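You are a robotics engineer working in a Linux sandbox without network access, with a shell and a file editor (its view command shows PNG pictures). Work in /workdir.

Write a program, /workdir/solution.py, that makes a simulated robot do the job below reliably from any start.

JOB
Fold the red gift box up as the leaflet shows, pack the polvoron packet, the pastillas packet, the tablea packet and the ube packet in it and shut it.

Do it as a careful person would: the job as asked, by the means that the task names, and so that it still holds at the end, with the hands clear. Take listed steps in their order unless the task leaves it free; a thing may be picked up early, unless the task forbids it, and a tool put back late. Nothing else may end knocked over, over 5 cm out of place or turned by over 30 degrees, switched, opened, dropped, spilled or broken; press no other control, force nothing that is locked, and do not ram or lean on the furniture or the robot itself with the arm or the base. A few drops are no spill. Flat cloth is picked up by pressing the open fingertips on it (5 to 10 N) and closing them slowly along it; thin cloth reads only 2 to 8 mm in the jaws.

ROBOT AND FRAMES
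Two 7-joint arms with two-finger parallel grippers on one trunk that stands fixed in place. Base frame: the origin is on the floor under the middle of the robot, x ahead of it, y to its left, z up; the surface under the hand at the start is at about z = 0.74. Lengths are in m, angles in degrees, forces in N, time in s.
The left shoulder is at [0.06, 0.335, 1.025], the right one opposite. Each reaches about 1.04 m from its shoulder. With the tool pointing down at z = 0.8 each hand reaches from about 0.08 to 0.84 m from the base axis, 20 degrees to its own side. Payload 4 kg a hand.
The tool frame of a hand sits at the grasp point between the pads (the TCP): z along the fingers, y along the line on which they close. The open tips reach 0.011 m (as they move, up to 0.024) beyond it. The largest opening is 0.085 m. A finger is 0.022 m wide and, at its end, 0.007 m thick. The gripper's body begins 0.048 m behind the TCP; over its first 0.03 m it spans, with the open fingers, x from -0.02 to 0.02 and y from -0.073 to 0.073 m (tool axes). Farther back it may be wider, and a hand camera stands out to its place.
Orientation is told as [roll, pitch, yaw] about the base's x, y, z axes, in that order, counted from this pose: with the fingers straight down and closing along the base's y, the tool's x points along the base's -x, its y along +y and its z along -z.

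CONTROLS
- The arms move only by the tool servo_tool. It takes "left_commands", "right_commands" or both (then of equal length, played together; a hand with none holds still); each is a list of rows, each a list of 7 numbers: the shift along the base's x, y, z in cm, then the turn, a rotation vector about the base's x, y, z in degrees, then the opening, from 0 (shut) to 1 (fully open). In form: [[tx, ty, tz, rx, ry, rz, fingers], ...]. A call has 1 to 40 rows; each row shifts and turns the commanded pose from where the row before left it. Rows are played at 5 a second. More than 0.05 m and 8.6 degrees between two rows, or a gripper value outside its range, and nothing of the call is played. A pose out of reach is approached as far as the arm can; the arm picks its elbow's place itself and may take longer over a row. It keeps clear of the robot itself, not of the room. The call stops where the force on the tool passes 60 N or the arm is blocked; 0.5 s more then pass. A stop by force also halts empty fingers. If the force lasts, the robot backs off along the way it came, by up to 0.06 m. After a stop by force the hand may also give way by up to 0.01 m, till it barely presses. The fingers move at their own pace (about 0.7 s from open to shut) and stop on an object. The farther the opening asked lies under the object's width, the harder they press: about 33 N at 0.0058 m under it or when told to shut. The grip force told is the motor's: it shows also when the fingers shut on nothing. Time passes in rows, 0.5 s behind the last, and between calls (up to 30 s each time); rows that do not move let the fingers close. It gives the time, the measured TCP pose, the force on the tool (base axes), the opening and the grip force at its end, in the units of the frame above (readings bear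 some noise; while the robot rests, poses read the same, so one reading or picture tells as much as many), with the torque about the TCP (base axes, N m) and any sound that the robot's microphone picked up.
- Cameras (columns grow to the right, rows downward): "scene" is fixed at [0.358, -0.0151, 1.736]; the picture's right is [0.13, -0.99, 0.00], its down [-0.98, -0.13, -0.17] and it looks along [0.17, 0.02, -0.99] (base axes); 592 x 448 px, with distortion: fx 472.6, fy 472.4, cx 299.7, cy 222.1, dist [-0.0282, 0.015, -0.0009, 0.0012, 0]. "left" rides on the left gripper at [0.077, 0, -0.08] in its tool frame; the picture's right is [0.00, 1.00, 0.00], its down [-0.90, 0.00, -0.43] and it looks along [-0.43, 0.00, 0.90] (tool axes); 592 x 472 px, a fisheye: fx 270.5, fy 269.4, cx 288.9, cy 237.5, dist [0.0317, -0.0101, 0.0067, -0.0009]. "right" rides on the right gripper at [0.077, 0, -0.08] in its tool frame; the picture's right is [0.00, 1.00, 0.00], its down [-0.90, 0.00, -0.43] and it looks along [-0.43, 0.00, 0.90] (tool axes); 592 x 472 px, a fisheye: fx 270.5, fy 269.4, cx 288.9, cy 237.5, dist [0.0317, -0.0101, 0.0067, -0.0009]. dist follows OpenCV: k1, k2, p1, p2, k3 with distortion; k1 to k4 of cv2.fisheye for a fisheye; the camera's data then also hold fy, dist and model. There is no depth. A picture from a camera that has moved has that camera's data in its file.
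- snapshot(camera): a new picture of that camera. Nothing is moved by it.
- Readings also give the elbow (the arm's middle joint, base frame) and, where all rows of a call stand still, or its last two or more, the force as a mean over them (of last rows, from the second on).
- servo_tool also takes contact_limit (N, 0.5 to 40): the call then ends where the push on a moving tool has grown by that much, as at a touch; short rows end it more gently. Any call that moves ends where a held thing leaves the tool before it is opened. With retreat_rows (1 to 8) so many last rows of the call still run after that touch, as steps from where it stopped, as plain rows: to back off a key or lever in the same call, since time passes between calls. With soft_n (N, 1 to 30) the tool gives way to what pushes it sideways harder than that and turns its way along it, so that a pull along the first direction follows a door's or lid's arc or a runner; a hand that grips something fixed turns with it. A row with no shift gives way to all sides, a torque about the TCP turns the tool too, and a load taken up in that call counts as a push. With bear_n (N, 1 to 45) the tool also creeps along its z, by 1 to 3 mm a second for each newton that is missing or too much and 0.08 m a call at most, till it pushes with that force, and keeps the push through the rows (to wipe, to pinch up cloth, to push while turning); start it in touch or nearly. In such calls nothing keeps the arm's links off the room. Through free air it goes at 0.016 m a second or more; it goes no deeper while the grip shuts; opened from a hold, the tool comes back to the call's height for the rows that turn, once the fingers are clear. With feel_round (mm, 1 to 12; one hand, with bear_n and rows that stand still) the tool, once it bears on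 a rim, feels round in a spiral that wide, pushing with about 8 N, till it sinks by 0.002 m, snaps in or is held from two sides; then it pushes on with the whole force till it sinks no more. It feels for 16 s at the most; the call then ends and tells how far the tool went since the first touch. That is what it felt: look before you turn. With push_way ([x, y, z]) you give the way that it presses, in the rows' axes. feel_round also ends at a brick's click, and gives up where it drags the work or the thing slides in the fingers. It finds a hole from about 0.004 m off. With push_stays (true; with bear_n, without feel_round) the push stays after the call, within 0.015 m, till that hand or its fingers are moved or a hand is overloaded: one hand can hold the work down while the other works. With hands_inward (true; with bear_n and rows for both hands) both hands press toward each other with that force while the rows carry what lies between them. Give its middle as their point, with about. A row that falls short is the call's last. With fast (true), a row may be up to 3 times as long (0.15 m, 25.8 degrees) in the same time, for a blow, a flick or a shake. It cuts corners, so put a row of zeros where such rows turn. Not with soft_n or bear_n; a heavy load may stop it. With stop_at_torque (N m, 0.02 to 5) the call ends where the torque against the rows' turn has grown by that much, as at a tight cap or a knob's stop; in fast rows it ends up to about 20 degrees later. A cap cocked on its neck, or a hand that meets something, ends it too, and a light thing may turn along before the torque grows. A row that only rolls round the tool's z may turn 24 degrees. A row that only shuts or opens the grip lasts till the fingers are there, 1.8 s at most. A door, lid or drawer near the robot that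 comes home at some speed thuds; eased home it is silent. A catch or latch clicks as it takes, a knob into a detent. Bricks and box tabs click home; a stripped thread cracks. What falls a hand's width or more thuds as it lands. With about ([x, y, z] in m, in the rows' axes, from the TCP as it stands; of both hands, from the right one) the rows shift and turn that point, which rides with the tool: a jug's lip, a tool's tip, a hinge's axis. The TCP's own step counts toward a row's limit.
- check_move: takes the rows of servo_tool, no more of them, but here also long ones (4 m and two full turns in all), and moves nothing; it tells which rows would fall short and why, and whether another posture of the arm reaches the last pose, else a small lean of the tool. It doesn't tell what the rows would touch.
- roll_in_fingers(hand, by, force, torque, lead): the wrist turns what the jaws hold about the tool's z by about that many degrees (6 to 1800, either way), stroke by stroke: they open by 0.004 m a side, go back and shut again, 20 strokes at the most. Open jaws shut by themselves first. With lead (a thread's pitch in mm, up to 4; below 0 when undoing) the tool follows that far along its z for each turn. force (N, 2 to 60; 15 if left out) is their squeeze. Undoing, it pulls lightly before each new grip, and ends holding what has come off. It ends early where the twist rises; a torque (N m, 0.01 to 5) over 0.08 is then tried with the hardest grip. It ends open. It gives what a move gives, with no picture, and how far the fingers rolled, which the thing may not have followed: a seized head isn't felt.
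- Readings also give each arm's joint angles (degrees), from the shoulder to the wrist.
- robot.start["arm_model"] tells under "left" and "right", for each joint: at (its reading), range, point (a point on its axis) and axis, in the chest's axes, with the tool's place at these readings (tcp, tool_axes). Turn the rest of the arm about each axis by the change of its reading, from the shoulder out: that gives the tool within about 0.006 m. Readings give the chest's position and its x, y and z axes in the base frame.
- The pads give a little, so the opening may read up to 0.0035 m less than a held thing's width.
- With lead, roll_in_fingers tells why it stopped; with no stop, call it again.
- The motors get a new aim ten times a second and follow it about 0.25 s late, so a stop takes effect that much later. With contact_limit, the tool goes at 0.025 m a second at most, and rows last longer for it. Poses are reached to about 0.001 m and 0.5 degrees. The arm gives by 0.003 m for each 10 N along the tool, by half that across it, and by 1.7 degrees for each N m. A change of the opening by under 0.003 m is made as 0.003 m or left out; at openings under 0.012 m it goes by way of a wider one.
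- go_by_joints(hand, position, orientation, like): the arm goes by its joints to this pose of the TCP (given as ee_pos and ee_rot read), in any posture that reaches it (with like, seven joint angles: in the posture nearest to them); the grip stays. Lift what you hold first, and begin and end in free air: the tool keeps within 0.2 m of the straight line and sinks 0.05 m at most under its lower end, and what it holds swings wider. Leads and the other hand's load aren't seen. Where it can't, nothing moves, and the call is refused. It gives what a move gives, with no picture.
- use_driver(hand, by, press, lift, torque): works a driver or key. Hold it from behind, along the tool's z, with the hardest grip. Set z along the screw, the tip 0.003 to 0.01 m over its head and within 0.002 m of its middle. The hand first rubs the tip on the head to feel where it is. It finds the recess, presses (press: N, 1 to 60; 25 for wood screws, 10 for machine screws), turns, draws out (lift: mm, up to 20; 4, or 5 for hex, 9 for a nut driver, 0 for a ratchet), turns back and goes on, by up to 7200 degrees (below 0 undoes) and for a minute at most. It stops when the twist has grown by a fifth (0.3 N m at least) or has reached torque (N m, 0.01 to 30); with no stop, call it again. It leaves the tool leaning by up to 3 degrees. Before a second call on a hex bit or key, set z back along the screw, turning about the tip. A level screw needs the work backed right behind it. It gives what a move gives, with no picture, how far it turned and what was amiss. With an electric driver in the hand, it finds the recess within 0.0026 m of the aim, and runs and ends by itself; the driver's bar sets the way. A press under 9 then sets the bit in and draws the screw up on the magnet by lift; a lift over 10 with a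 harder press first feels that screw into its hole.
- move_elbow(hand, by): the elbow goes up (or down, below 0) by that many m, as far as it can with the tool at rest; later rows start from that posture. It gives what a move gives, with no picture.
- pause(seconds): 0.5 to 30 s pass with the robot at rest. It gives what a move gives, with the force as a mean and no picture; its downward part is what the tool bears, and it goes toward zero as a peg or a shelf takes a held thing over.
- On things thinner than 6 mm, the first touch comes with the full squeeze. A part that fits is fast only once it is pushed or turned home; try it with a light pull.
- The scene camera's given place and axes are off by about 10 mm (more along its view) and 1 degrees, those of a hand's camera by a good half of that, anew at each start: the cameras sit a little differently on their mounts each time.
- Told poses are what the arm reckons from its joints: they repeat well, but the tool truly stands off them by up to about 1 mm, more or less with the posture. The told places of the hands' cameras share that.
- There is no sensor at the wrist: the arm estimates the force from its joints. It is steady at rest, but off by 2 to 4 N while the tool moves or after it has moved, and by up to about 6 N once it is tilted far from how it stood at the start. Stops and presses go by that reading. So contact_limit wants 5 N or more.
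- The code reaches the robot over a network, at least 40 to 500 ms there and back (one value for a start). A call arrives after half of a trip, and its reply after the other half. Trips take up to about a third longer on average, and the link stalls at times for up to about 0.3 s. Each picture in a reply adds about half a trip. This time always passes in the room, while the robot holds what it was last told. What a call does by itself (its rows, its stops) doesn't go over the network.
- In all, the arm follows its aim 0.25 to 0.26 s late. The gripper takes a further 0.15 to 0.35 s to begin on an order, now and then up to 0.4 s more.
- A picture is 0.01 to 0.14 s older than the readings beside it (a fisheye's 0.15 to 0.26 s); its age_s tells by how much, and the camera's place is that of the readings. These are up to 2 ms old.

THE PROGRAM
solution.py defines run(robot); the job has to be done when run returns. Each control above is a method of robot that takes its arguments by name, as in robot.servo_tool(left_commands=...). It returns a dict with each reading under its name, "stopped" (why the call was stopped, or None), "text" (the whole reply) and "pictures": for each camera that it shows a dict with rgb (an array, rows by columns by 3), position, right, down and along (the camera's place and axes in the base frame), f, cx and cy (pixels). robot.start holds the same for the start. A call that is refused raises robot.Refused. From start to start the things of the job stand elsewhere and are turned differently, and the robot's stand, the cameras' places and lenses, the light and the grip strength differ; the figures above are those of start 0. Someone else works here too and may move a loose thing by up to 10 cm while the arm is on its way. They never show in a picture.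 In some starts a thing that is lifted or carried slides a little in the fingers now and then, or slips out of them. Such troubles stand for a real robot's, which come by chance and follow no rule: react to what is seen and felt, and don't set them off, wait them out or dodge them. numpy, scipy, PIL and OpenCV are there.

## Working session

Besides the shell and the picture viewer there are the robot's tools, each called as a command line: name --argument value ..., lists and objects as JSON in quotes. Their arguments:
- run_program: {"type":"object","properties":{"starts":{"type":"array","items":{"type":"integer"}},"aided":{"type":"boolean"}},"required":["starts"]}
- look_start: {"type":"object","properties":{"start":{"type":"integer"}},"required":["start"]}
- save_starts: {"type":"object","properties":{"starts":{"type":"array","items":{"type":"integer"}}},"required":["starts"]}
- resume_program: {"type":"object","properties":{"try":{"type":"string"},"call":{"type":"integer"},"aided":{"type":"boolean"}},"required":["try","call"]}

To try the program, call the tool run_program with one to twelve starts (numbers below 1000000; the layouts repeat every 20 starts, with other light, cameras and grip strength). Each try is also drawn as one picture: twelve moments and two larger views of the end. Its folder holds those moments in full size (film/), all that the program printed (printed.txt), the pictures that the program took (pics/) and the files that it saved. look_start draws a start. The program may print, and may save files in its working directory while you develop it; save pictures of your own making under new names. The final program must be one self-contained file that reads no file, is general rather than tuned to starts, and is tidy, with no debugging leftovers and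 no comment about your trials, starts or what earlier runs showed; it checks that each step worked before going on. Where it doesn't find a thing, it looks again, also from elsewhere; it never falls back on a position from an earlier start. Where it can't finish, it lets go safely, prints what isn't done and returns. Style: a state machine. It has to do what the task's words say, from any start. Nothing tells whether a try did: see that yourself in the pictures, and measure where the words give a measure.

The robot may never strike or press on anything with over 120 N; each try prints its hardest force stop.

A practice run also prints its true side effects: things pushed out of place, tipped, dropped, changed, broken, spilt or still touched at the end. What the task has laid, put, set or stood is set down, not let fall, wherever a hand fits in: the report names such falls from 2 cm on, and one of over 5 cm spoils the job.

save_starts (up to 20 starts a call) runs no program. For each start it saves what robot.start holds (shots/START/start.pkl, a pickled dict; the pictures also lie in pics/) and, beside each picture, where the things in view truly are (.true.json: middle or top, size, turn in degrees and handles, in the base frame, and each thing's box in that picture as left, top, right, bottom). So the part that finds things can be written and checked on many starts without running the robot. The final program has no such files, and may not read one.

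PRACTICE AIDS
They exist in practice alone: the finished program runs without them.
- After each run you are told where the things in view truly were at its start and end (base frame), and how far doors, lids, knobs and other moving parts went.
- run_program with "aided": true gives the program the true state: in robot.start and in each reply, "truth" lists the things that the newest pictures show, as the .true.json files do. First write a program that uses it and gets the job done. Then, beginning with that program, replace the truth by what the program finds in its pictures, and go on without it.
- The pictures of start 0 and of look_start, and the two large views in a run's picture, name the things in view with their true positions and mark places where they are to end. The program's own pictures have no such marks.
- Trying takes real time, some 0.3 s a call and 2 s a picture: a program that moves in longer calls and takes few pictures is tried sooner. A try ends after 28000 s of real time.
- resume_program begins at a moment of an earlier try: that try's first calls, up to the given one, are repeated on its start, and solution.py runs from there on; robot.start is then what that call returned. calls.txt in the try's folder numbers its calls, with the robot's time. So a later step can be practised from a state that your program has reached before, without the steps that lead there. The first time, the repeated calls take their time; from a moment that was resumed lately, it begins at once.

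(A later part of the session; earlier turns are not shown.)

View /workdir/dev/a.png

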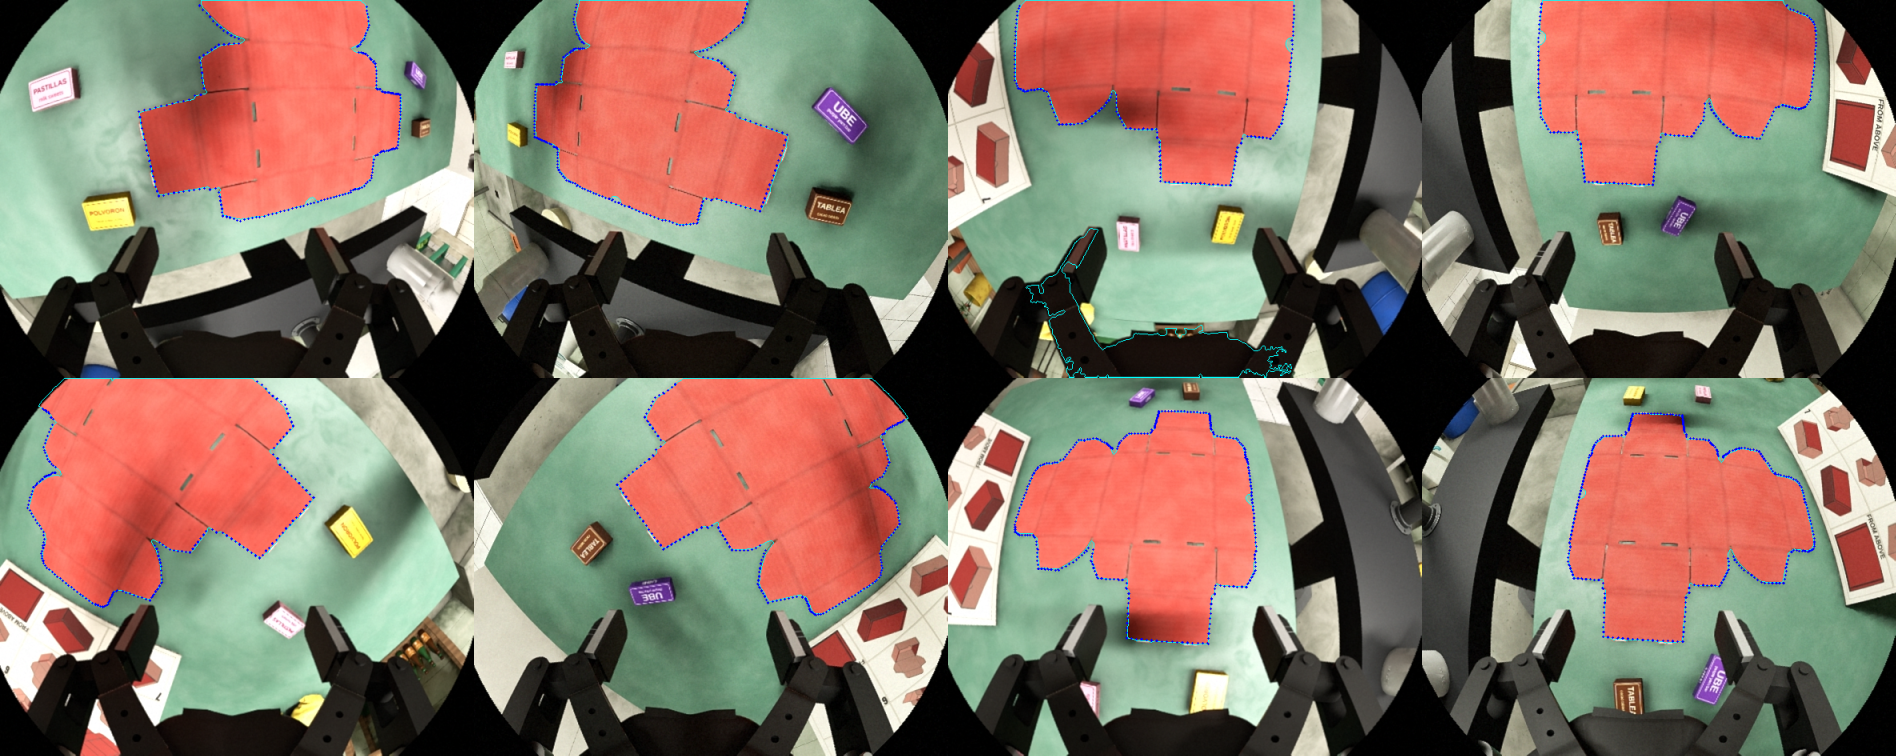

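```bash
cd /workdir && ls . src dev && wc -l src/* && cat src/1_geometry.py src/2_vision.py
```

```text
.:
__pycache__
dev
pics
runs
shots
solution.py
src
start0

dev:
a.png
b.png
cam.py
e1.py
e2.py
geo.py
lib0.py
lib1.py
m.py
main.py
mk.py
mk.sh
off.py
scenes0.png
scenes12.png
scenes18.png
scenes6.png
showmap.py
steps.py
t.py
t1.py
t2.py
t3.py
wrap.py

src:
1_geometry.py
2_vision.py
3_hands.py
4_steps.py
6_job.py
  160 src/1_geometry.py
  221 src/2_vision.py
  156 src/3_hands.py
  301 src/4_steps.py
  257 src/6_job.py
 1095 total
"""Fold the red gift box, pack the four packets in it and shut it.

Lengths are in mm, angles in degrees. Motions are written in the box's frame: u to its
right, v to its back (where the lid is), z up from the table. The hand on the +u side is
called "work" and the other one "hold"; mirroring the frame swaps the two.
"""
import re
from collections import Counter, namedtuple

import cv2
import numpy as np
from scipy import ndimage
from scipy.spatial.transform import Rotation

# ------------------------------------------------------------------------------ geometry

U, V, UP = np.eye(3)
HANDS = ("left", "right")
SIDE_SIGN = {"left": -1, "right": 1}
OPEN = 85
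TABLE_HEIGHT = 740
CARD = 3


def sin(angle):
    return np.sin(np.radians(angle))


def cos(angle):
    return np.cos(np.radians(angle))


def unit(vector):
    return np.asarray(vector, float) / np.linalg.norm(vector)


def rot(axis, angle):
    return cv2.Rodrigues(unit(axis) * np.radians(angle))[0]


def turn_between(start, end):
    """Rotation vector, in degrees, that takes one set of axes to another."""
    return Rotation.from_matrix(end @ start.T).as_rotvec(degrees=True)


def rectangle(u0, u1, v0, v1):
    return [(u0, v0), (u1, v0), (u1, v1), (u0, v1)]


def along_outline(corners, spacing):
    """Points round a polygon, at most `spacing` apart."""
    corners = np.array(corners, float)
    return np.vstack([np.linspace(a, b, int(np.linalg.norm(b - a) / spacing) + 1, endpoint=False)
                      for a, b in zip(corners, np.roll(corners, -1, axis=0))])


# A panel of the flat blank: the panel it hangs on, a point of its crease, the direction in
# which it leaves the crease, and its outline.
Panel = namedtuple("Panel", "parent crease outward outline")


def make_panels():
    panels = {
        "base": Panel(None, None, None, rectangle(-93.2, 93.2, -59, 59)),
        "front": Panel("base", (0, -59), (0, -1), rectangle(-90, 90, -121.3, -59)),
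        "back": Panel("base", (0, 59), (0, 1), rectangle(-90, 90, 59, 121.9)),
        "lid": Panel("back", (0, 121.9), (0, 1), rectangle(-83, 83, 121.9, 236.6)),
        "tuck": Panel("lid", (0, 236.6), (0, 1), [(-79, 236.6), (79, 236.6), (79, 275), (73, 289),
                                                  (59, 295), (-59, 295), (-73, 289), (-79, 275)]),
    }
    ear = np.array([(90, 61.5), (144.5, 61.5), (144.5, 105), (120, 119), (90, 119)])
    wing = [(81.7, 124), (90, 124), (104, 130), (119, 145), (137, 173), (137, 213), (85, 231), (81.7, 231)]
    for side, sign in SIDE_SIGN.items():
        for name, parent, crease, outline in (
                ("front ear", "front", 90, ear * (1, -1)),
                ("back ear", "back", 90, ear),
                ("wall", "base", 93.2, rectangle(93.2, 156.2, -60.5, 60.5)),
                ("rim", f"{side} wall", 156.2, rectangle(156.2, 163.1, -56.3, 56.3)),
                ("lining", f"{side} rim", 163.1, [(163.1, -56.3), (223.5, -54), (223.5, 54), (163.1, 56.3)]),
                ("wing", "lid", 81.7, wing)):
            panels[f"{side} {name}"] = Panel(parent, (sign * crease, 0), (sign, 0), np.array(outline) * (sign, 1))
    return panels


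PANELS = make_panels()


def panel_frames(angles):
    """For each panel, the rotation and shift that take it from the flat blank to its place."""
    frames = {"base": (np.eye(3), UP * CARD / 2)}
    for name, panel in PANELS.items():
        if panel.parent:
            axes, shift = frames[panel.parent]
            fold = rot((panel.outward[1], -panel.outward[0], 0), angles.get(name, 0))
            crease = np.array([*panel.crease, 0.0])
            frames[name] = axes @ fold, shift + axes @ (crease - fold @ crease)
    return frames


def box_frame(box):
    """Axes and origin of the box's frame in the robot's base frame; yaw 0 faces the robot."""
    return rot(UP, box["yaw"] - 90), np.array([box["x"], box["y"], box["z"]])


class Pose(namedtuple("Pose", "tcp axes opening")):
    """Place of the grasp point, tool axes (as columns) and opening of a hand."""

    def opened(self, opening):
        return self._replace(opening=opening)

    def shifted(self, *by):
        return self._replace(tcp=self.tcp + by)

    def backed(self, by):
        return self._replace(tcp=self.tcp - self.axes[:, 2] * by)

    def turned(self, point, axis, angle):
        turn = rot(axis, angle)
        return Pose(turn @ (self.tcp - point) + point, turn @ self.axes, self.opening)

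    def mirrored(self):
        flip = np.diag([-1.0, 1, 1])
        return Pose(flip @ self.tcp, flip @ self.axes @ np.diag([1.0, -1, 1]), self.opening)


def upright(yaw=0, lean=0, towards=U):
    """Axes of a hand that points down, its camera in front at yaw 0, and then leans over."""
    down = np.array([[0, -1, 0], [-1, 0, 0], [0, 0, -1.0]])
    return rot(np.cross(UP, towards), lean) @ rot(UP, yaw) @ down


def standing(direction, camera):
    """Axes of a hand that stands in `direction` from its tips, its camera towards `camera`."""
    z = -unit(direction)
    x = unit(camera - z * (z @ camera))
    return np.array([x, np.cross(z, x), z]).T


def tip_length(opening):
    """How far the fingertips reach beyond the grasp point: they swing on an arc."""
    return np.sqrt(57.5 ** 2 - (37 - (OPEN - opening) / 2) ** 2) - 33


def tips_at(point, axes, opening=0, offset=(0, 0, 0), foremost=None):
    """Pose that has the middle of the fingertips, moved by `offset` in tool axes, at a point.

    With `foremost`, the tips' leading corner in that direction comes level with the point.
    """
    point = np.array(point, float) - axes @ offset
    if foremost is not None:
        x, y, _ = np.abs(axes.T @ foremost)
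        point -= foremost * (11 * x + (opening / 2 + 7) * y)
    return Pose(point - axes[:, 2] * tip_length(opening), axes, opening)


def finger_at(point, axes, opening, which, depth=3.5):
    """Pose that has the tip of the finger lying in the direction `which` at a point."""
    return tips_at(point, axes, opening, (0, (opening / 2 + depth) * np.sign(axes[:, 1] @ which), 0))


# -------------------------------------------------------------------------------- vision

MOUNT_SPREAD = {"x": 6, "y": 6, "z": 6, "rx": 0.7, "ry": 0.7, "rz": 0.7}
MOUNT = {f"{hand} camera {axis}": spread for hand in HANDS for axis, spread in MOUNT_SPREAD.items()}
FINE = 2


class View:
    """A hand camera's picture. `state` holds what is known of the box and the camera mounts."""

    def __init__(self, hand, picture):
        self.hand = hand
        self.picture = picture
        self.position = 1000 * np.array(picture["position"])
        self.axes = np.array([picture["right"], picture["down"], picture["along"]]).T
        self.rgb = cv2.GaussianBlur(picture["rgb"].astype(np.float32), (0, 0), 0.8)
        red, green, blue = cv2.split(self.rgb)
        self.redness = (red - green) / (red + green + 10)
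        self.blueness = (blue - green) / (blue + green + 10)
        self.table = (self.redness < -0.04) & (self.blueness > -0.25) & (green > 25)
        self.dark = self.rgb.max(axis=2) < 70
        self.box = self.find_card()

    def find_card(self):
        """The red card; small red patches and dark places tell nothing about it."""
        redness = cv2.resize(self.redness, None, fx=FINE, fy=FINE, interpolation=cv2.INTER_CUBIC)
        red = cv2.morphologyEx((redness > 0.13).astype(np.uint8), cv2.MORPH_OPEN, np.ones((3, 3)))
        patches = cv2.findContours(red, cv2.RETR_EXTERNAL, cv2.CHAIN_APPROX_NONE)[0]
        areas = [cv2.contourArea(patch) for patch in patches]
        card = np.zeros_like(red)
        cv2.drawContours(card, [p for p, area in zip(patches, areas) if area > max(areas) / 4], -1, 1, -1)
        unknown = (self.dark & ~self.table) | (self.redness > 0.13)
        return Silhouette(self, card, unknown)

    def project(self, points, state):
        mount = np.array([state[f"{self.hand} camera {axis}"] for axis in MOUNT_SPREAD])
        local = ((points - self.position) @ self.axes - mount[:3]) @ cv2.Rodrigues(np.radians(mount[3:]))[0]
        radius = np.hypot(local[..., 0], local[..., 1]) + 1e-9
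        angle = np.minimum(np.arctan2(radius, local[..., 2]), 1.6)
        lens = self.picture
        scale = angle * np.polyval([*lens["dist"][::-1], 1], angle ** 2) / radius
        return local[..., :2] * scale[..., None] * (lens["f"], lens["fy"]) + (lens["cx"], lens["cy"])

    def sample(self, image, points, state):
        """Values of an image of this view at points in the room; 0 where they are out of it."""
        pixels = self.project(points, state)
        return ndimage.map_coordinates(image.astype(np.float32), [pixels[..., 1], pixels[..., 0]], order=1)


class Silhouette:
    """Where a view shows a thing, where it surely does not, and how far the outline is."""

    def __init__(self, view, fine_mask, unknown):
        self.view = view
        self.inside = fine_mask[::FINE, ::FINE] > 0
        self.outside = ~self.inside & ~unknown
        inward, outward = (cv2.distanceTransform(m, cv2.DIST_L2, 5) for m in (fine_mask, 1 - fine_mask))
        self.distance = cv2.GaussianBlur(np.where(fine_mask, 0.5 - inward, outward - 0.5), (0, 0), 1) / FINE
        hidden = ndimage.binary_opening(~self.inside & unknown, iterations=2)
        self.trusted = ~ndimage.binary_dilation(hidden, iterations=4, border_value=1)

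    def draw(self, faces, state):
        """Mask of a shape's faces in this view, and the pixels of their points."""
        mask = np.zeros(self.inside.shape, np.uint8)
        pixels = self.view.project(np.vstack(faces), state)
        for face in np.split(np.round(pixels * 16).astype(np.int32), np.cumsum([len(f) for f in faces])[:-1]):
            cv2.fillPoly(mask, [face], 1, shift=4)
        return mask, pixels

    def outline_points(self, faces, state):
        """Indices of the shape's points that lie on its outline and are in plain view."""
        mask, pixels = self.draw(faces, state)
        mask = cv2.morphologyEx(mask, cv2.MORPH_CLOSE, np.ones((5, 5)))
        depth = cv2.GaussianBlur(mask.astype(np.float32), (0, 0), 1.5)
        depth, trusted = (ndimage.map_coordinates(image, pixels.T[::-1], order=1)
                          for image in (depth, self.trusted.astype(np.float32)))
        return np.flatnonzero((depth < 0.76) & (trusted > 0.9))

    def offsets(self, points, state):
        """Signed distances, in pixels, of points from the outline seen."""
        pixels = (self.view.project(points, state) + 0.5) * FINE - 0.5
        return ndimage.map_coordinates(self.distance, pixels.T[::-1], order=1, mode="nearest")


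def mismatch(shape, silhouettes, state):
    """Area in which a shape and its pictures disagree, as a share of the area seen."""
    faces = shape(state, rough=True)
    wrong = seen = 0
    for silhouette in silhouettes:
        drawn = silhouette.draw(faces, state)[0] > 0
        wrong += np.count_nonzero(drawn & silhouette.outside) + np.count_nonzero(silhouette.inside & ~drawn)
        seen += np.count_nonzero(silhouette.inside)
    return wrong / seen if seen else np.inf


def search(shape, silhouettes, state, steps):
    """Rough fit: vary the values named in `steps`, in ever smaller steps, to lessen the mismatch."""
    least = mismatch(shape, silhouettes, state)
    for scale in (1, 0.5, 0.25, 0.125):
        for _ in range(8):
            before = least
            for name, step in steps.items():
                for sign in (1, -1):
                    trial = {**state, name: state[name] + sign * step * scale}
                    wrong = mismatch(shape, silhouettes, trial)
                    if wrong < least - 3e-4:
                        state, least = trial, wrong
                        break
            if least == before:
                break
    return state


def refine(shape, silhouettes, state, spreads):
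    """Fine fit of the outline; `spreads` names the values to fit and how far off they may be.

    Returns the new state and the median distance, in pixels, that is left.
    """
    names = list(spreads)
    first = np.array([state[name] for name in names], float)
    stiffness = np.diag([4 / spread ** 2 for spread in spreads.values()])
    values = first.copy()
    left = np.zeros(0)

    def offsets(trial, chosen):
        trial = {**state, **dict(zip(names, trial))}
        points = np.vstack(shape(trial))
        return np.concatenate([s.offsets(points[which], trial) for s, which in zip(silhouettes, chosen)])

    for tolerance in (8, 8, 5, 5, 3, 3, 2, 1.5, 1.2, 1, 1, 1):
        current = {**state, **dict(zip(names, values))}
        chosen = [s.outline_points(shape(current), current) for s in silhouettes]
        left = offsets(values, chosen)
        slopes = np.array([offsets(values + step, chosen) - offsets(values - step, chosen)
                           for step in 0.2 * np.eye(len(names))]) / 0.4
        weighted = slopes / (1 + (left / tolerance) ** 2) ** 2
        values -= np.linalg.solve(weighted @ slopes.T + stiffness, weighted @ left + stiffness @ (values - first))
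    return {**state, **dict(zip(names, values))}, np.median(np.abs(left)) if len(left) > 15 else np.inf


def card_faces(spacing, layers):
    outlines = {name: along_outline(panel.outline, spacing) for name, panel in PANELS.items()}
    return [(name, np.column_stack([outline, np.full(len(outline), layer)]))
            for name, outline in outlines.items() for layer in layers]


ROUGH_FACES = card_faces(40, [0])
FINE_FACES = card_faces(7, [CARD / 2, -CARD / 4])


def box_shape(state, rough=False):
    """The faces of the box's panels, in the base frame."""
    axes, origin = box_frame(state)
    frames = panel_frames(state)
    return [face @ (axes @ frames[name][0]).T + (axes @ frames[name][1] + origin)
            for name, face in (ROUGH_FACES if rough else FINE_FACES)]


def fit_box(views, state, creases):
    """The box's place and the angles of these creases, and how badly that suits the views."""
    silhouettes = [view.box for view in views]
    place = {"x": 16, "y": 16, "yaw": 6}
    state = search(box_shape, silhouettes, state, place)
    for name in creases:
        trials = [{**state, name: angle} for angle in (state[name], *range(-15, 95, 15))]
        state = min(trials, key=lambda trial: mismatch(box_shape, silhouettes, trial) + 0.002 * (trial[name] != state[name]))
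    state = search(box_shape, silhouettes, state, {**place, **dict.fromkeys(creases, 12)})
    state = refine(box_shape, silhouettes, state, {**place, **dict.fromkeys(creases, 6)})[0]
    return state, mismatch(box_shape, silhouettes, state)


GRID_STEP = 5
GRID_CORNER = np.array([100, -750])
GRID = np.stack(np.meshgrid(np.arange(190), np.arange(300), indexing="ij"), -1) * GRID_STEP + GRID_CORNER


def seen_from_above(views, images, state, height=0):
    """For each cell of a grid over the table, in how many of the views' images it is set."""
    cells = np.dstack([GRID, np.full(GRID.shape[:2], state["z"] + height)])
    return sum(view.sample(image, cells, state) for view, image in zip(views, images))


def find_blank(views, state):
    """Rough place of the flat blank, or None if it is not in the views."""
    red = seen_from_above(views, [view.box.inside for view in views], state) > 0.5
    if red.sum() * GRID_STEP ** 2 < 50000:
        return None
    middle = np.median(GRID[red], axis=0)
    silhouettes = [view.box for view in views]
    guesses = [{**state, "x": middle[0] - 50 * cos(yaw), "y": middle[1] - 50 * sin(yaw), "yaw": yaw}
               for yaw in range(-180, 180, 15)]
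    guesses.sort(key=lambda guess: mismatch(box_shape, silhouettes, guess))
    fits = [search(box_shape, silhouettes, guess, {"x": 24, "y": 24, "yaw": 8}) for guess in guesses[:3]]
    best = min(fits, key=lambda fit: mismatch(box_shape, silhouettes, fit))
    return best if mismatch(box_shape, silhouettes, best) < 0.25 else None


def map_clearance(views, state):
    """For each cell of the grid, how far it is from whatever stands round the flat blank."""
    free = seen_from_above(views, [view.table | view.box.inside for view in views], state) > 0.7
    free = ~ndimage.binary_opening(~free, iterations=1, border_value=1)
    return GRID_STEP * (ndimage.distance_transform_edt(free) - ndimage.distance_transform_edt(~free))


def free_place(clearance, box, wish):
    """The place nearest to the one wished for to which the box can slide without touching anything."""
    axes, origin = box_frame(box)
    outline = (np.vstack(box_shape(box))[::5] - origin) @ axes
    steps = np.arange(-160, 161, 10)
    shifts = np.stack(np.meshgrid(steps, steps), -1).reshape(-1, 1, 2)
    room = []
    for share in np.linspace(0, 1, 9):
        turned = outline @ rot(UP, box["yaw"] + share * (wish["yaw"] - box["yaw"]) - 90).T
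        cells = ((origin + turned)[:, :2] + share * shifts - GRID_CORNER) / GRID_STEP
        room.append(ndimage.map_coordinates(clearance, cells.transpose(2, 0, 1), order=1, mode="nearest"))
    intrusion = np.max(np.minimum(room[0], 14) - np.array(room), axis=(0, 2)).clip(0)
    places = origin[:2] + shifts[:, 0]
    x, y = places[np.argmin(np.linalg.norm(places - (wish["x"], wish["y"]), axis=1) + 12 * intrusion)]
    return {**box, "x": x, "y": y, "yaw": wish["yaw"]}
```

```bash
cd /workdir && cat src/3_hands.py src/4_steps.py
```

```text
# -------------------------------------------------------------------------------- motion

TOOL_AT_ZERO = np.diag([-1.0, 1, -1])
MAX_ROWS = 40


class Setback(Exception):
    """A step did not go as planned; the hands must be freed and the work looked at again."""


class Hands:
    """Moves the two hands by poses in the box's frame, which `side` = -1 mirrors."""

    def __init__(self, robot):
        self.robot = robot
        self.reading = robot.start
        self.aims = {hand: self.measured(hand) for hand in HANDS}
        self.side, self.axes, self.origin = 1, np.eye(3), np.zeros(3)
        self.clicks = 0

    def face(self, box, side):
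        axes, self.origin = box_frame(box)
        self.side, self.axes = side, axes @ np.diag([side, 1.0, 1])

    def hand(self, role):
        return "right" if (role == "work") == (self.side > 0) else "left"

    def to_base(self, pose):
        return Pose(self.origin + self.axes @ pose.tcp, self.axes @ pose.axes * (1, self.side, 1), pose.opening)

    def to_box(self, pose):
        return Pose((pose.tcp - self.origin) @ self.axes, self.axes.T @ pose.axes * (1, self.side, 1), pose.opening)

    def measured(self, hand):
        turn = Rotation.from_euler("xyz", self.reading[f"{hand}_ee_rot"], degrees=True).as_matrix()
        return Pose(1000 * np.array(self.reading[f"{hand}_ee_pos"]), turn @ TOOL_AT_ZERO,
                    1000 * self.reading[f"{hand}_grip_width"])

    def aim(self, role):
        return self.to_box(self.aims[self.hand(role)])

    def force(self, role):
        return np.array(self.reading[f"{self.hand(role)}_wrist_force"]) @ self.axes

    def width(self, role):
        return self.measured(self.hand(role)).opening

    def settle(self, *hands):
        """Count further moves from where the hands really are."""
        for hand in hands:
            self.aims[hand] = self.measured(hand).opened(self.aims[hand].opening)

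    def track(self, hand, way, step, turn):
        """The poses of a way, with more between them so that no stride is too long."""
        last, poses = self.aims[hand], []
        for pose in map(self.to_base, way):
            shift, swing = pose.tcp - last.tcp, turn_between(last.axes, pose.axes)
            count = int(max(np.linalg.norm(shift) / step, np.linalg.norm(swing) / turn)) + 1
            for share in np.arange(1, count + 1) / count:
                poses.append(Pose(last.tcp + share * shift,
                                  Rotation.from_rotvec(share * swing, degrees=True).as_matrix() @ last.axes,
                                  last.opening + share * (pose.opening - last.opening)))
            last = pose
        return poses

    def tracks(self, hold, work, step, turn):
        tracks = {self.hand(role): self.track(self.hand(role), way, step, turn)
                  for role, way in (("hold", hold), ("work", work)) if way}
        length = max(map(len, tracks.values()))
        return {hand: track + track[-1:] * (length - len(track)) for hand, track in tracks.items()}

    @staticmethod
    def rows(start, poses):
        return [[*map(float, (pose.tcp - last.tcp) / 10), *map(float, turn_between(last.axes, pose.axes)),
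                 float(np.clip(pose.opening / OPEN, 0, 1))] for last, pose in zip([start, *poses], poses)]

    def go(self, hold=None, work=None, step=35, turn=7.5, touch=None, free=False):
        """Move through the poses given for each role.

        With `touch` (N) the move ends at a contact, and the result tells if there was one.
        `free` says that it ends in free air, where a drift of the aims can be taken out.
        """
        tracks = self.tracks(hold, work, step, turn)
        limit = {"contact_limit": touch} if touch else {}
        while any(tracks.values()):
            commands = {f"{hand}_commands": self.rows(self.aims[hand], track[:MAX_ROWS])
                        for hand, track in tracks.items()}
            self.reading = self.robot.servo_tool(**commands, **limit)
            for hand, track in tracks.items():
                self.aims[hand] = track[:MAX_ROWS][-1]
            text, stopped = self.reading["text"], self.reading["stopped"]
            self.clicks += text.count("click")
            played = MAX_ROWS
            if stopped or "short by" in text:
                self.settle(*tracks)
                if not stopped:
                    raise Setback("a pose was out of reach")
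                if "left the tool" not in text:
                    if touch:
                        return True
                    raise Setback(stopped)
                played = int(re.search(r"stopped in row (\d+)", text)[1]) - 1
            tracks = {hand: track[played:] for hand, track in tracks.items()}
        if free:
            self.settle(*tracks)
        return False

    def expect_grip(self, role, least, most, what):
        if not least <= self.width(role) <= most:
            raise Setback(f"{what} is not in the fingers")

    def press(self, role, pose, force, sideways=(0, 0), give=0.38):
        """Bear down with a force on something that a pose just touches (`give`: mm per N)."""
        self.go(**{role: [pose.shifted(0, 0, 40)]}, free=True)
        self.go(**{role: [pose.shifted(0, 0, 6)]}, step=15)
        unloaded = self.force(role)
        self.go(**{role: [pose.shifted(0, 0, -0.6 * give * force)]}, step=5)
        for _ in range(2):
            missing = (*sideways, force) - (self.force(role) - unloaded)
            self.go(**{role: [self.aim(role).shifted(*(-missing * (0.45, 0.45, give)))]}, step=4)
        if (self.force(role) - unloaded)[2] < force / 2:
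            raise Setback("there was nothing to press on")


class Rehearsal(Hands):
    """Goes through steps without moving, to ask the robot whether their poses are in reach."""

    def __init__(self, hands):
        self.__dict__.update(hands.__dict__)
        self.aims = dict(hands.aims)
        self.way = [dict(hands.aims)]

    def go(self, hold=None, work=None, **_):
        tracks = self.tracks(hold, work, 60, 15)
        for poses in zip(*tracks.values()):
            self.aims.update(zip(tracks, poses))
            self.way.append(dict(self.aims))
        return False

    def expect_grip(self, role, least, most, what):
        pass

    def press(self, role, pose, force, sideways=(0, 0), give=0.38):
        self.go(**{role: [pose]})

    def in_reach(self):
        strides = [max(max(np.linalg.norm(b[hand].tcp - a[hand].tcp) / 4,
                           np.linalg.norm(turn_between(a[hand].axes, b[hand].axes))) for hand in HANDS)
                   for a, b in zip(self.way, self.way[1:])]
        covered = np.cumsum(strides)
        picks = np.unique(np.searchsorted(covered, np.linspace(0, covered[-1], MAX_ROWS)))
        commands = {f"{hand}_commands": self.rows(self.way[0][hand], [self.way[i + 1][hand] for i in picks])
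                    for hand in HANDS}
        return "fall short" not in self.robot.check_move(**commands)["text"]


# --------------------------------------------------------------------------------- steps
# A crease keeps a good half of the angle that it has been bent by, so every panel is bent
# well past the angle at which it is to stay. Steps begin and end with the hands near PARK.

PARK = tips_at((200, 0, 170), upright(-90, 40), OPEN)
FRONT_CREASE = np.array([0, -59, CARD / 2])


def on_panel(angles, name, u, v, above=0):
    """Place of the blank's point (u, v) and axes of its panel, with the creases at `angles`."""
    axes, shift = panel_frames(angles)[name]
    return shift + axes @ (u, v, above), axes


def under_front(angle, radius):
    """Shut fingertips on the outer face of the front wall, `radius` from its crease."""
    point = on_panel({"front": angle}, "front", 25, -59 - radius, -CARD / 2)[0]
    return tips_at(point, upright(0, np.interp(angle, (44, 100), (0, 28)), (0.3, -1, 0)), 0, (-11, 0, 0))


BASE_FROM_BEHIND = tips_at((10, 10, CARD), upright(0, 28, V), OPEN, foremost=-UP)


def reach_for_front(hands):
    hands.go(hold=[BASE_FROM_BEHIND.shifted(-20, 0, 80)], work=[under_front(0, 71).shifted(0, 0, 80)], free=True)


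def fold_front(hands):
    """Hold the base down, peel the front edge up with a fingertip and push the wall over."""
    hands.press("hold", BASE_FROM_BEHIND, 32, sideways=(0, 4))
    hands.go(work=[under_front(0, 71).shifted(0, 0, 10)], free=True)
    hands.go(work=[under_front(0, 69).shifted(0, 0, -0.5)], step=5)
    hands.go(work=[under_front(0, 53).shifted(0, 0, -0.5)], step=3)
    hands.go(work=[under_front(angle, 53) for angle in range(3, 25, 3)], step=3)
    hands.go(work=[under_front(24, 72), under_front(0, 72)], step=8)
    hands.go(work=[under_front(0, 56)], step=4)
    hands.go(work=[under_front(angle, np.interp(angle, (4, 44), (55, 48)))
                   for angle in (*range(4, 45, 4), *range(50, 137, 6))])
    hands.go(work=[under_front(angle, 50) for angle in range(124, 50, -12)]
             + [under_front(50, 56), under_front(50, 56).shifted(0, -10, 70)])
    hands.go(hold=[BASE_FROM_BEHIND.shifted(0, 0, 15), BASE_FROM_BEHIND.shifted(-30, 0, 110)])


def front_grip(angle, lean):
    """Pinch on the front wall, left of its thumb notch."""
    return tips_at((-32, -59, 28), upright(90, lean, -U)).turned(FRONT_CREASE, U, 90 - angle)


def above_front(angle, lean):
    return front_grip(angle, lean).shifted(0, (angle - 90) / 2, 55).opened(50)


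def take_front(hands, angle, lean):
    grip = front_grip(angle, lean)
    hands.go(hold=[above_front(angle, lean).shifted(-20, 0, 30), above_front(angle, lean)], free=True)
    hands.go(hold=[grip.opened(50)], step=12)
    hands.go(hold=[grip.opened(10), grip, grip, grip])
    hands.expect_grip("hold", 1.5, 7, "the front wall")


def leave_front(hands, angle, lean):
    grip = front_grip(angle, lean).opened(50)
    hands.go(hold=[grip, grip, grip, above_front(angle, lean), above_front(angle, lean).shifted(-20, 0, 30)])


def slide_box(hands, box, goal):
    """Take the box by its front wall and slide it to another place on the table."""
    take_front(hands, box["front"], 0)
    hands.face(goal, hands.side)
    hands.go(hold=[front_grip(box["front"], 0)], step=10, turn=3)
    leave_front(hands, box["front"], 0)


def rolled(pose, share):
    """A pose that rides with the blank while its work side is tipped up."""
    return pose.turned(np.array([-120, 0, 0]), V, -14 * share).shifted(0, 0, 5 * share)


def back_ear_grip(wall, ear=None):
    """Pinch on the back ear; bending the ear keeps the hand clear of the table and the lid."""
    ear = np.interp(wall, (15, 60, 110, 165), (36, 15, -5, -42)) if ear is None else ear
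    point, axes = on_panel({"back": wall, "right back ear": ear}, "right back ear", 108, 96)
    return tips_at(point, standing(axes @ (cos(25), sin(25), 0), axes[:, 1]))


BASE_OVER_FRONT = tips_at((-10, -25, CARD), upright(0, 25, -V), OPEN, foremost=-UP)


def fold_back(hands, box):
    """Tip the blank to get hold of a back ear, then hold the base down and swing the wall over."""
    front = box["front"] - 4
    grip, ear = front_grip(front, 0), rolled(back_ear_grip(0, 18), 1)
    take_front(hands, box["front"], 0)
    hands.go(hold=[rolled(grip, share) for share in (0, 0.3, 0.6, 1)])
    hands.go(work=[ear.backed(70).shifted(0, 0, 30).opened(55), ear.backed(60).opened(55)], free=True)
    hands.go(work=[ear.opened(55)], step=15)
    hands.go(work=[ear.opened(10), ear, ear, ear])
    hands.expect_grip("work", 1.5, 7, "the back ear")
    shares = (0.75, 0.5, 0.25, 0)
    hands.go(hold=[rolled(grip, share) for share in shares],
             work=[rolled(back_ear_grip(14 * (1 - share), 36 - 18 * share), share) for share in shares])
    leave_front(hands, front, 0)
    hands.go(hold=[BASE_OVER_FRONT.shifted(0, -15, 100), BASE_OVER_FRONT.shifted(0, 0, 65)])
    hands.press("hold", BASE_OVER_FRONT, 32)
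    hands.go(work=[back_ear_grip(angle) for angle in range(20, 141, 5)])
    for top in (144, 148, 152):
        hands.go(work=[back_ear_grip(top)])
        if np.linalg.norm(hands.force("work")) > 20:
            break
    hands.go(work=[back_ear_grip(angle) for angle in np.linspace(top - 7, 86, 9)])
    ear = back_ear_grip(86).opened(50)
    hands.go(work=[ear, ear, ear, ear.backed(70)])
    hands.go(hold=[BASE_OVER_FRONT.shifted(0, 0, 15), BASE_OVER_FRONT.shifted(0, -15, 100)])


def behind_ear(wall, wall_angle, angle, gap=0):
    """Shut fingertips on the outer face of an ear."""
    name = f"right {wall} ear"
    point, axes = on_panel({wall: wall_angle, name: angle}, name, 130, 79 if wall == "back" else -89, -CARD / 2 - gap)
    angles, u, v = {"back": ((20, 90, 170), (0.7, 0.4, 0.2), (0.05, -0.1, -0.35)),
                    "front": ((0, 90, 170), (0.25, 0.3, 0.25), (-0.2, 0, 0.2))}[wall]
    direction = (np.interp(angle, angles, u), np.interp(angle, angles, v), 1)
    return tips_at(point, standing(direction, -V), foremost=axes[:, 2])


def fold_ear(hands, wall, wall_angle):
    """Push an ear in as far as it goes, so that it stays about square to its wall."""
    first = -18 if wall == "back" else -5
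    start = behind_ear(wall, wall_angle, first, 12)
    near = start.shifted(60, 0, 25) if wall == "back" else start.shifted(20, -10, 60)
    hands.go(work=[near.shifted(30, 0, 60), near], free=True)
    hands.go(work=[start], step=25)
    hands.go(work=[behind_ear(wall, wall_angle, angle) for angle in np.linspace(first, 166, 18)])
    end = behind_ear(wall, wall_angle, 75, 5)
    hands.go(work=[behind_ear(wall, wall_angle, angle) for angle in np.linspace(154, 75, 7)] + [end, end.backed(70)])


def hold_front_upright(hands, box):
    take_front(hands, box["front"], 18)
    hands.go(hold=[front_grip(angle, 18) for angle in np.linspace(box["front"], 90, 5)])


def fold_ears(hands, box, walls=("back", "front")):
    hold_front_upright(hands, box)
    for wall in walls:
        fold_ear(hands, wall, box["back"] if wall == "back" else 90)
    hands.go(hold=[front_grip(angle, 18) for angle in np.linspace(90, box["front"], 5)])
    leave_front(hands, box["front"], 18)


def ears_grip(share, u=-90):
    """Pinch on the tips of both ears; lowering it (share 1) draws the back wall upright."""
    return tips_at((u, 16 - 12 * share, 31 - 20 * share), upright(180, 34 - 18 * share, -V))


def take_ears(hands, box):
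    """Hold the front and back walls upright by their ears on the hold side."""
    hands.face(box, -hands.side)
    hold_front_upright(hands, box)
    wide, grip = ears_grip(0, -94).mirrored().opened(40), ears_grip(0, -91).mirrored()
    hands.go(work=[wide.shifted(20, 0, 90), wide.shifted(0, 0, 60)], step=25, free=True)
    hands.go(work=[wide], step=20)
    hands.go(work=[grip.opened(12), grip, grip, grip])
    hands.expect_grip("work", 1.5, 9, "the pair of ears")
    hands.go(work=[ears_grip(share).mirrored() for share in (0.25, 0.5, 0.75, 1)], step=4)
    hands.go(work=[ears_grip(1).mirrored().shifted(0, 0, -6), ears_grip(1).mirrored()], step=3)
    leave_front(hands, 90, 18)
    hands.face(box, -hands.side)
    return ears_grip(1)


WALL_GRIP = tips_at((-89.8, -12, 40), upright(0, 8, -V), 10).opened(0)


def take_wall(hands):
    """Pinch the finished side wall on the hold side."""
    hands.go(hold=[WALL_GRIP.shifted(-30, -15, 100).opened(40), WALL_GRIP.backed(50).opened(40)], free=True)
    hands.go(hold=[WALL_GRIP.opened(40)], step=15)
    hands.go(hold=[WALL_GRIP.opened(14), WALL_GRIP, WALL_GRIP, WALL_GRIP])
    hands.expect_grip("hold", 6, 15, "the side wall")
    return WALL_GRIP


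def let_go(hands, grip):
    grip = grip.opened(40)
    hands.go(hold=[grip, grip, grip, grip.shifted(0, -5, 40), grip.shifted(-20, -15, 90)])


def inner_finger(u, z, opening, lean):
    return finger_at((u, 0, z), upright(0, lean), opening, -U)


# u, z, opening and lean that lift the side flap, curl it over the ears and take it astride.
SIDE_UP = [(186, 55, 0, 42), (160, 84, 35, 35), (128, 100, 65, 28), (92, 104, 75, 22)]
SIDE_OVER = [(66, 96, 75, 15), (54, 75, 72, 12), (49, 58, 55, 8)]
SIDE_DOWN = [(53, 42, 42, 3), (61, 24, 31, 0), (62, 7, 30, 0)]


def fold_side(hands, grip):
    """Roll a side flap over the ears, squeeze it and press its tabs into the base's slots."""
    def tipped(angle):
        return grip.turned(np.array([-93, 0, 0]), V, -angle).shifted(0, 0, angle / 3)

    hands.go(hold=[tipped(angle) for angle in (3, 6, 9, 11)])
    hands.go(work=[inner_finger(245, 110, 0, 42)], free=True)
    hands.go(work=[inner_finger(240, 36, 0, 42), inner_finger(203, 27, 0, 42)], step=12)
    hands.go(hold=[tipped(angle) for angle in (9, 6, 3, 0)])
    for keys, step in ((SIDE_UP, 8), (SIDE_OVER, 6), (SIDE_DOWN, 5)):
        hands.go(work=[inner_finger(*key) for key in keys], step=step)
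    for opening in (24, 20, 16, 12, 8):
        hands.go(work=[inner_finger(91.5 - opening, 7 + (24 - opening) / 5, opening, 0)] * 3)
    squeeze = inner_finger(81.3, 10, 10, 0)
    hands.go(work=[squeeze.opened(0)] * 3)
    rim = tips_at((89, 0, 66), upright())
    hands.go(work=[squeeze.opened(36)] * 3 + [tips_at((90, 0, 85), upright(), 36)] + [rim.shifted(0, 0, 24)] * 3,
             free=True)
    hands.go(work=[rim.shifted(0, 0, 6)])
    hands.go(work=[rim.shifted(0, 0, -9)], step=3)
    hands.go(work=[rim.shifted(0, 0, 10), rim.shifted(10, -10, 60)])
    let_go(hands, grip)


def tuck_grip(box, angle):
    point, axes = on_panel({**box, "tuck": angle}, "tuck", 54, 264)
    return tips_at(point, standing(axes @ (cos(28), sin(28), 0), axes[:, 1]))


def crease_tuck(hands, box):
    """Pinch the tuck flap from the side and bend it forward."""
    grip = tuck_grip(box, box["tuck"])
    hands.go(work=[grip.backed(100).opened(45), grip.backed(60).opened(45)], free=True)
    hands.go(work=[grip.opened(45)], step=20)
    hands.go(work=[grip.opened(10), grip, grip, grip])
    hands.expect_grip("work", 1.5, 7, "the tuck flap")
    hands.go(work=[tuck_grip(box, angle) for angle in (*np.linspace(box["tuck"], 119, 18), *np.linspace(112, 60, 8))])
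    grip = tuck_grip(box, 60).opened(40)
    hands.go(work=[grip, grip, grip, grip.backed(70)])


def at_wing(box, u, above, opening, swing):
    point, axes = on_panel(box, "lid", u, 160, above)
    direction = axes @ (cos(swing) * cos(15), sin(15), -sin(swing) * cos(15))
    return finger_at(point, standing(direction, axes[:, 1]), opening, axes[:, 2])


# u, height over the lid, opening and swing of the finger that sweeps a wing onto the lid.
WING_SWEEP = [(116, -20, 32, 22), (114, -4, 32, 22), (111, 14, 32, 20), (101, 27, 32, 15), (85, 33, 32, 8),
              (68, 33, 32, 2), (54, 32, 32, 0), (48, 22, 21, 0), (47, 10, 8, 0)]


def crease_wing(hands, box):
    """Sweep a wing in and squeeze it flat on the lid; it springs back to a right angle."""
    start = at_wing(box, 150, -22, 32, 22)
    hands.go(work=[start.shifted(60, 0, 40), start], free=True)
    hands.go(work=[at_wing(box, *key) for key in WING_SWEEP + WING_SWEEP[-1:] * 3], step=6)
    back_out = [WING_SWEEP[i] for i in (7, 6, 6, 5, 4)] + [(150, 33, 32, 8)]
    hands.go(work=[at_wing(box, *key) for key in back_out], step=10)


RIM_PRESS = tips_at((-88, 0, 66), upright(90, 88, -U), 60, foremost=-UP)
LID_U = -20
LID_SKIN = CARD / 2 + 2


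def behind_lid(lid, down, lean, opening):
    """The rear fingertip on the lid, `down` from the tuck flap's crease."""
    point = on_panel({"back": 90, "lid": lid}, "lid", LID_U, 236.6 - down, -CARD / 2)[0]
    return finger_at(point, upright(-90, lean, V), opening, V, depth=0)


def astride(lid, tuck, down, out):
    """One fingertip on the lid and one on the tuck flap, so far from the crease between them."""
    angles = {"back": 90, "lid": lid, "tuck": tuck}
    rear = on_panel(angles, "lid", LID_U, 236.6 - down, -CARD / 2)[0]
    front = on_panel(angles, "tuck", LID_U, 236.6 + out, -CARD / 2)[0]
    span = front - rear
    return tips_at((rear + front) / 2, upright(-90, np.degrees(np.arctan2(span[2], -span[1])), V),
                   np.linalg.norm(span))


TUCK_IN = [(42, 59, 20, 40), (46, 70, 24, 40), (50, 82, 28, 40), (53, 94, 33, 39), (56, 104, 38, 38),
           (58, 112, 42, 37), (62, 114, 44, 35), (66, 113, 46, 32), (70, 110, 48, 29), (74, 106, 50, 25),
           (78, 101, 50, 20)]


def shut_lid(hands, box):
    """Bring the lid down while the front finger steers the tuck flap in behind the front wall."""
    hands.go(hold=[RIM_PRESS.backed(60).shifted(0, 0, 55)])
    hands.press("hold", RIM_PRESS, 20, give=0.6)
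    first = box["back"] + box["lid"] - 90
    start = behind_lid(first, np.interp(first, (-19, 0), (14, 20)), 10, OPEN).shifted(0, 12, 0)
    hands.go(work=[start.shifted(150, -20, 100), start.shifted(0, 0, 80)], free=True)
    hands.go(work=[start], step=15)
    hands.go(work=[behind_lid(lid, np.interp(lid, (-19, 0), (15, 20)), np.interp(lid, (-19, 20), (10, 15)), OPEN)
                   for lid in np.linspace(first, 40, 7)] + [behind_lid(40, 20, 15, 56)] * 2, step=10)
    hands.go(work=[astride(*key) for key in TUCK_IN for _ in range(2)], step=5)
    hands.go(work=[behind_lid(79, 50, -5, 60)] + [behind_lid(lid, 50, 0, 80) for lid in (80, 85, 90, 95)], step=4)
    hands.go(work=[behind_lid(95, 50, 0, 80).shifted(0, 0, up) for up in (12, 80)], step=10)
    hands.go(hold=[RIM_PRESS.shifted(0, 0, 15), RIM_PRESS.backed(50).shifted(0, 0, 50)])
```

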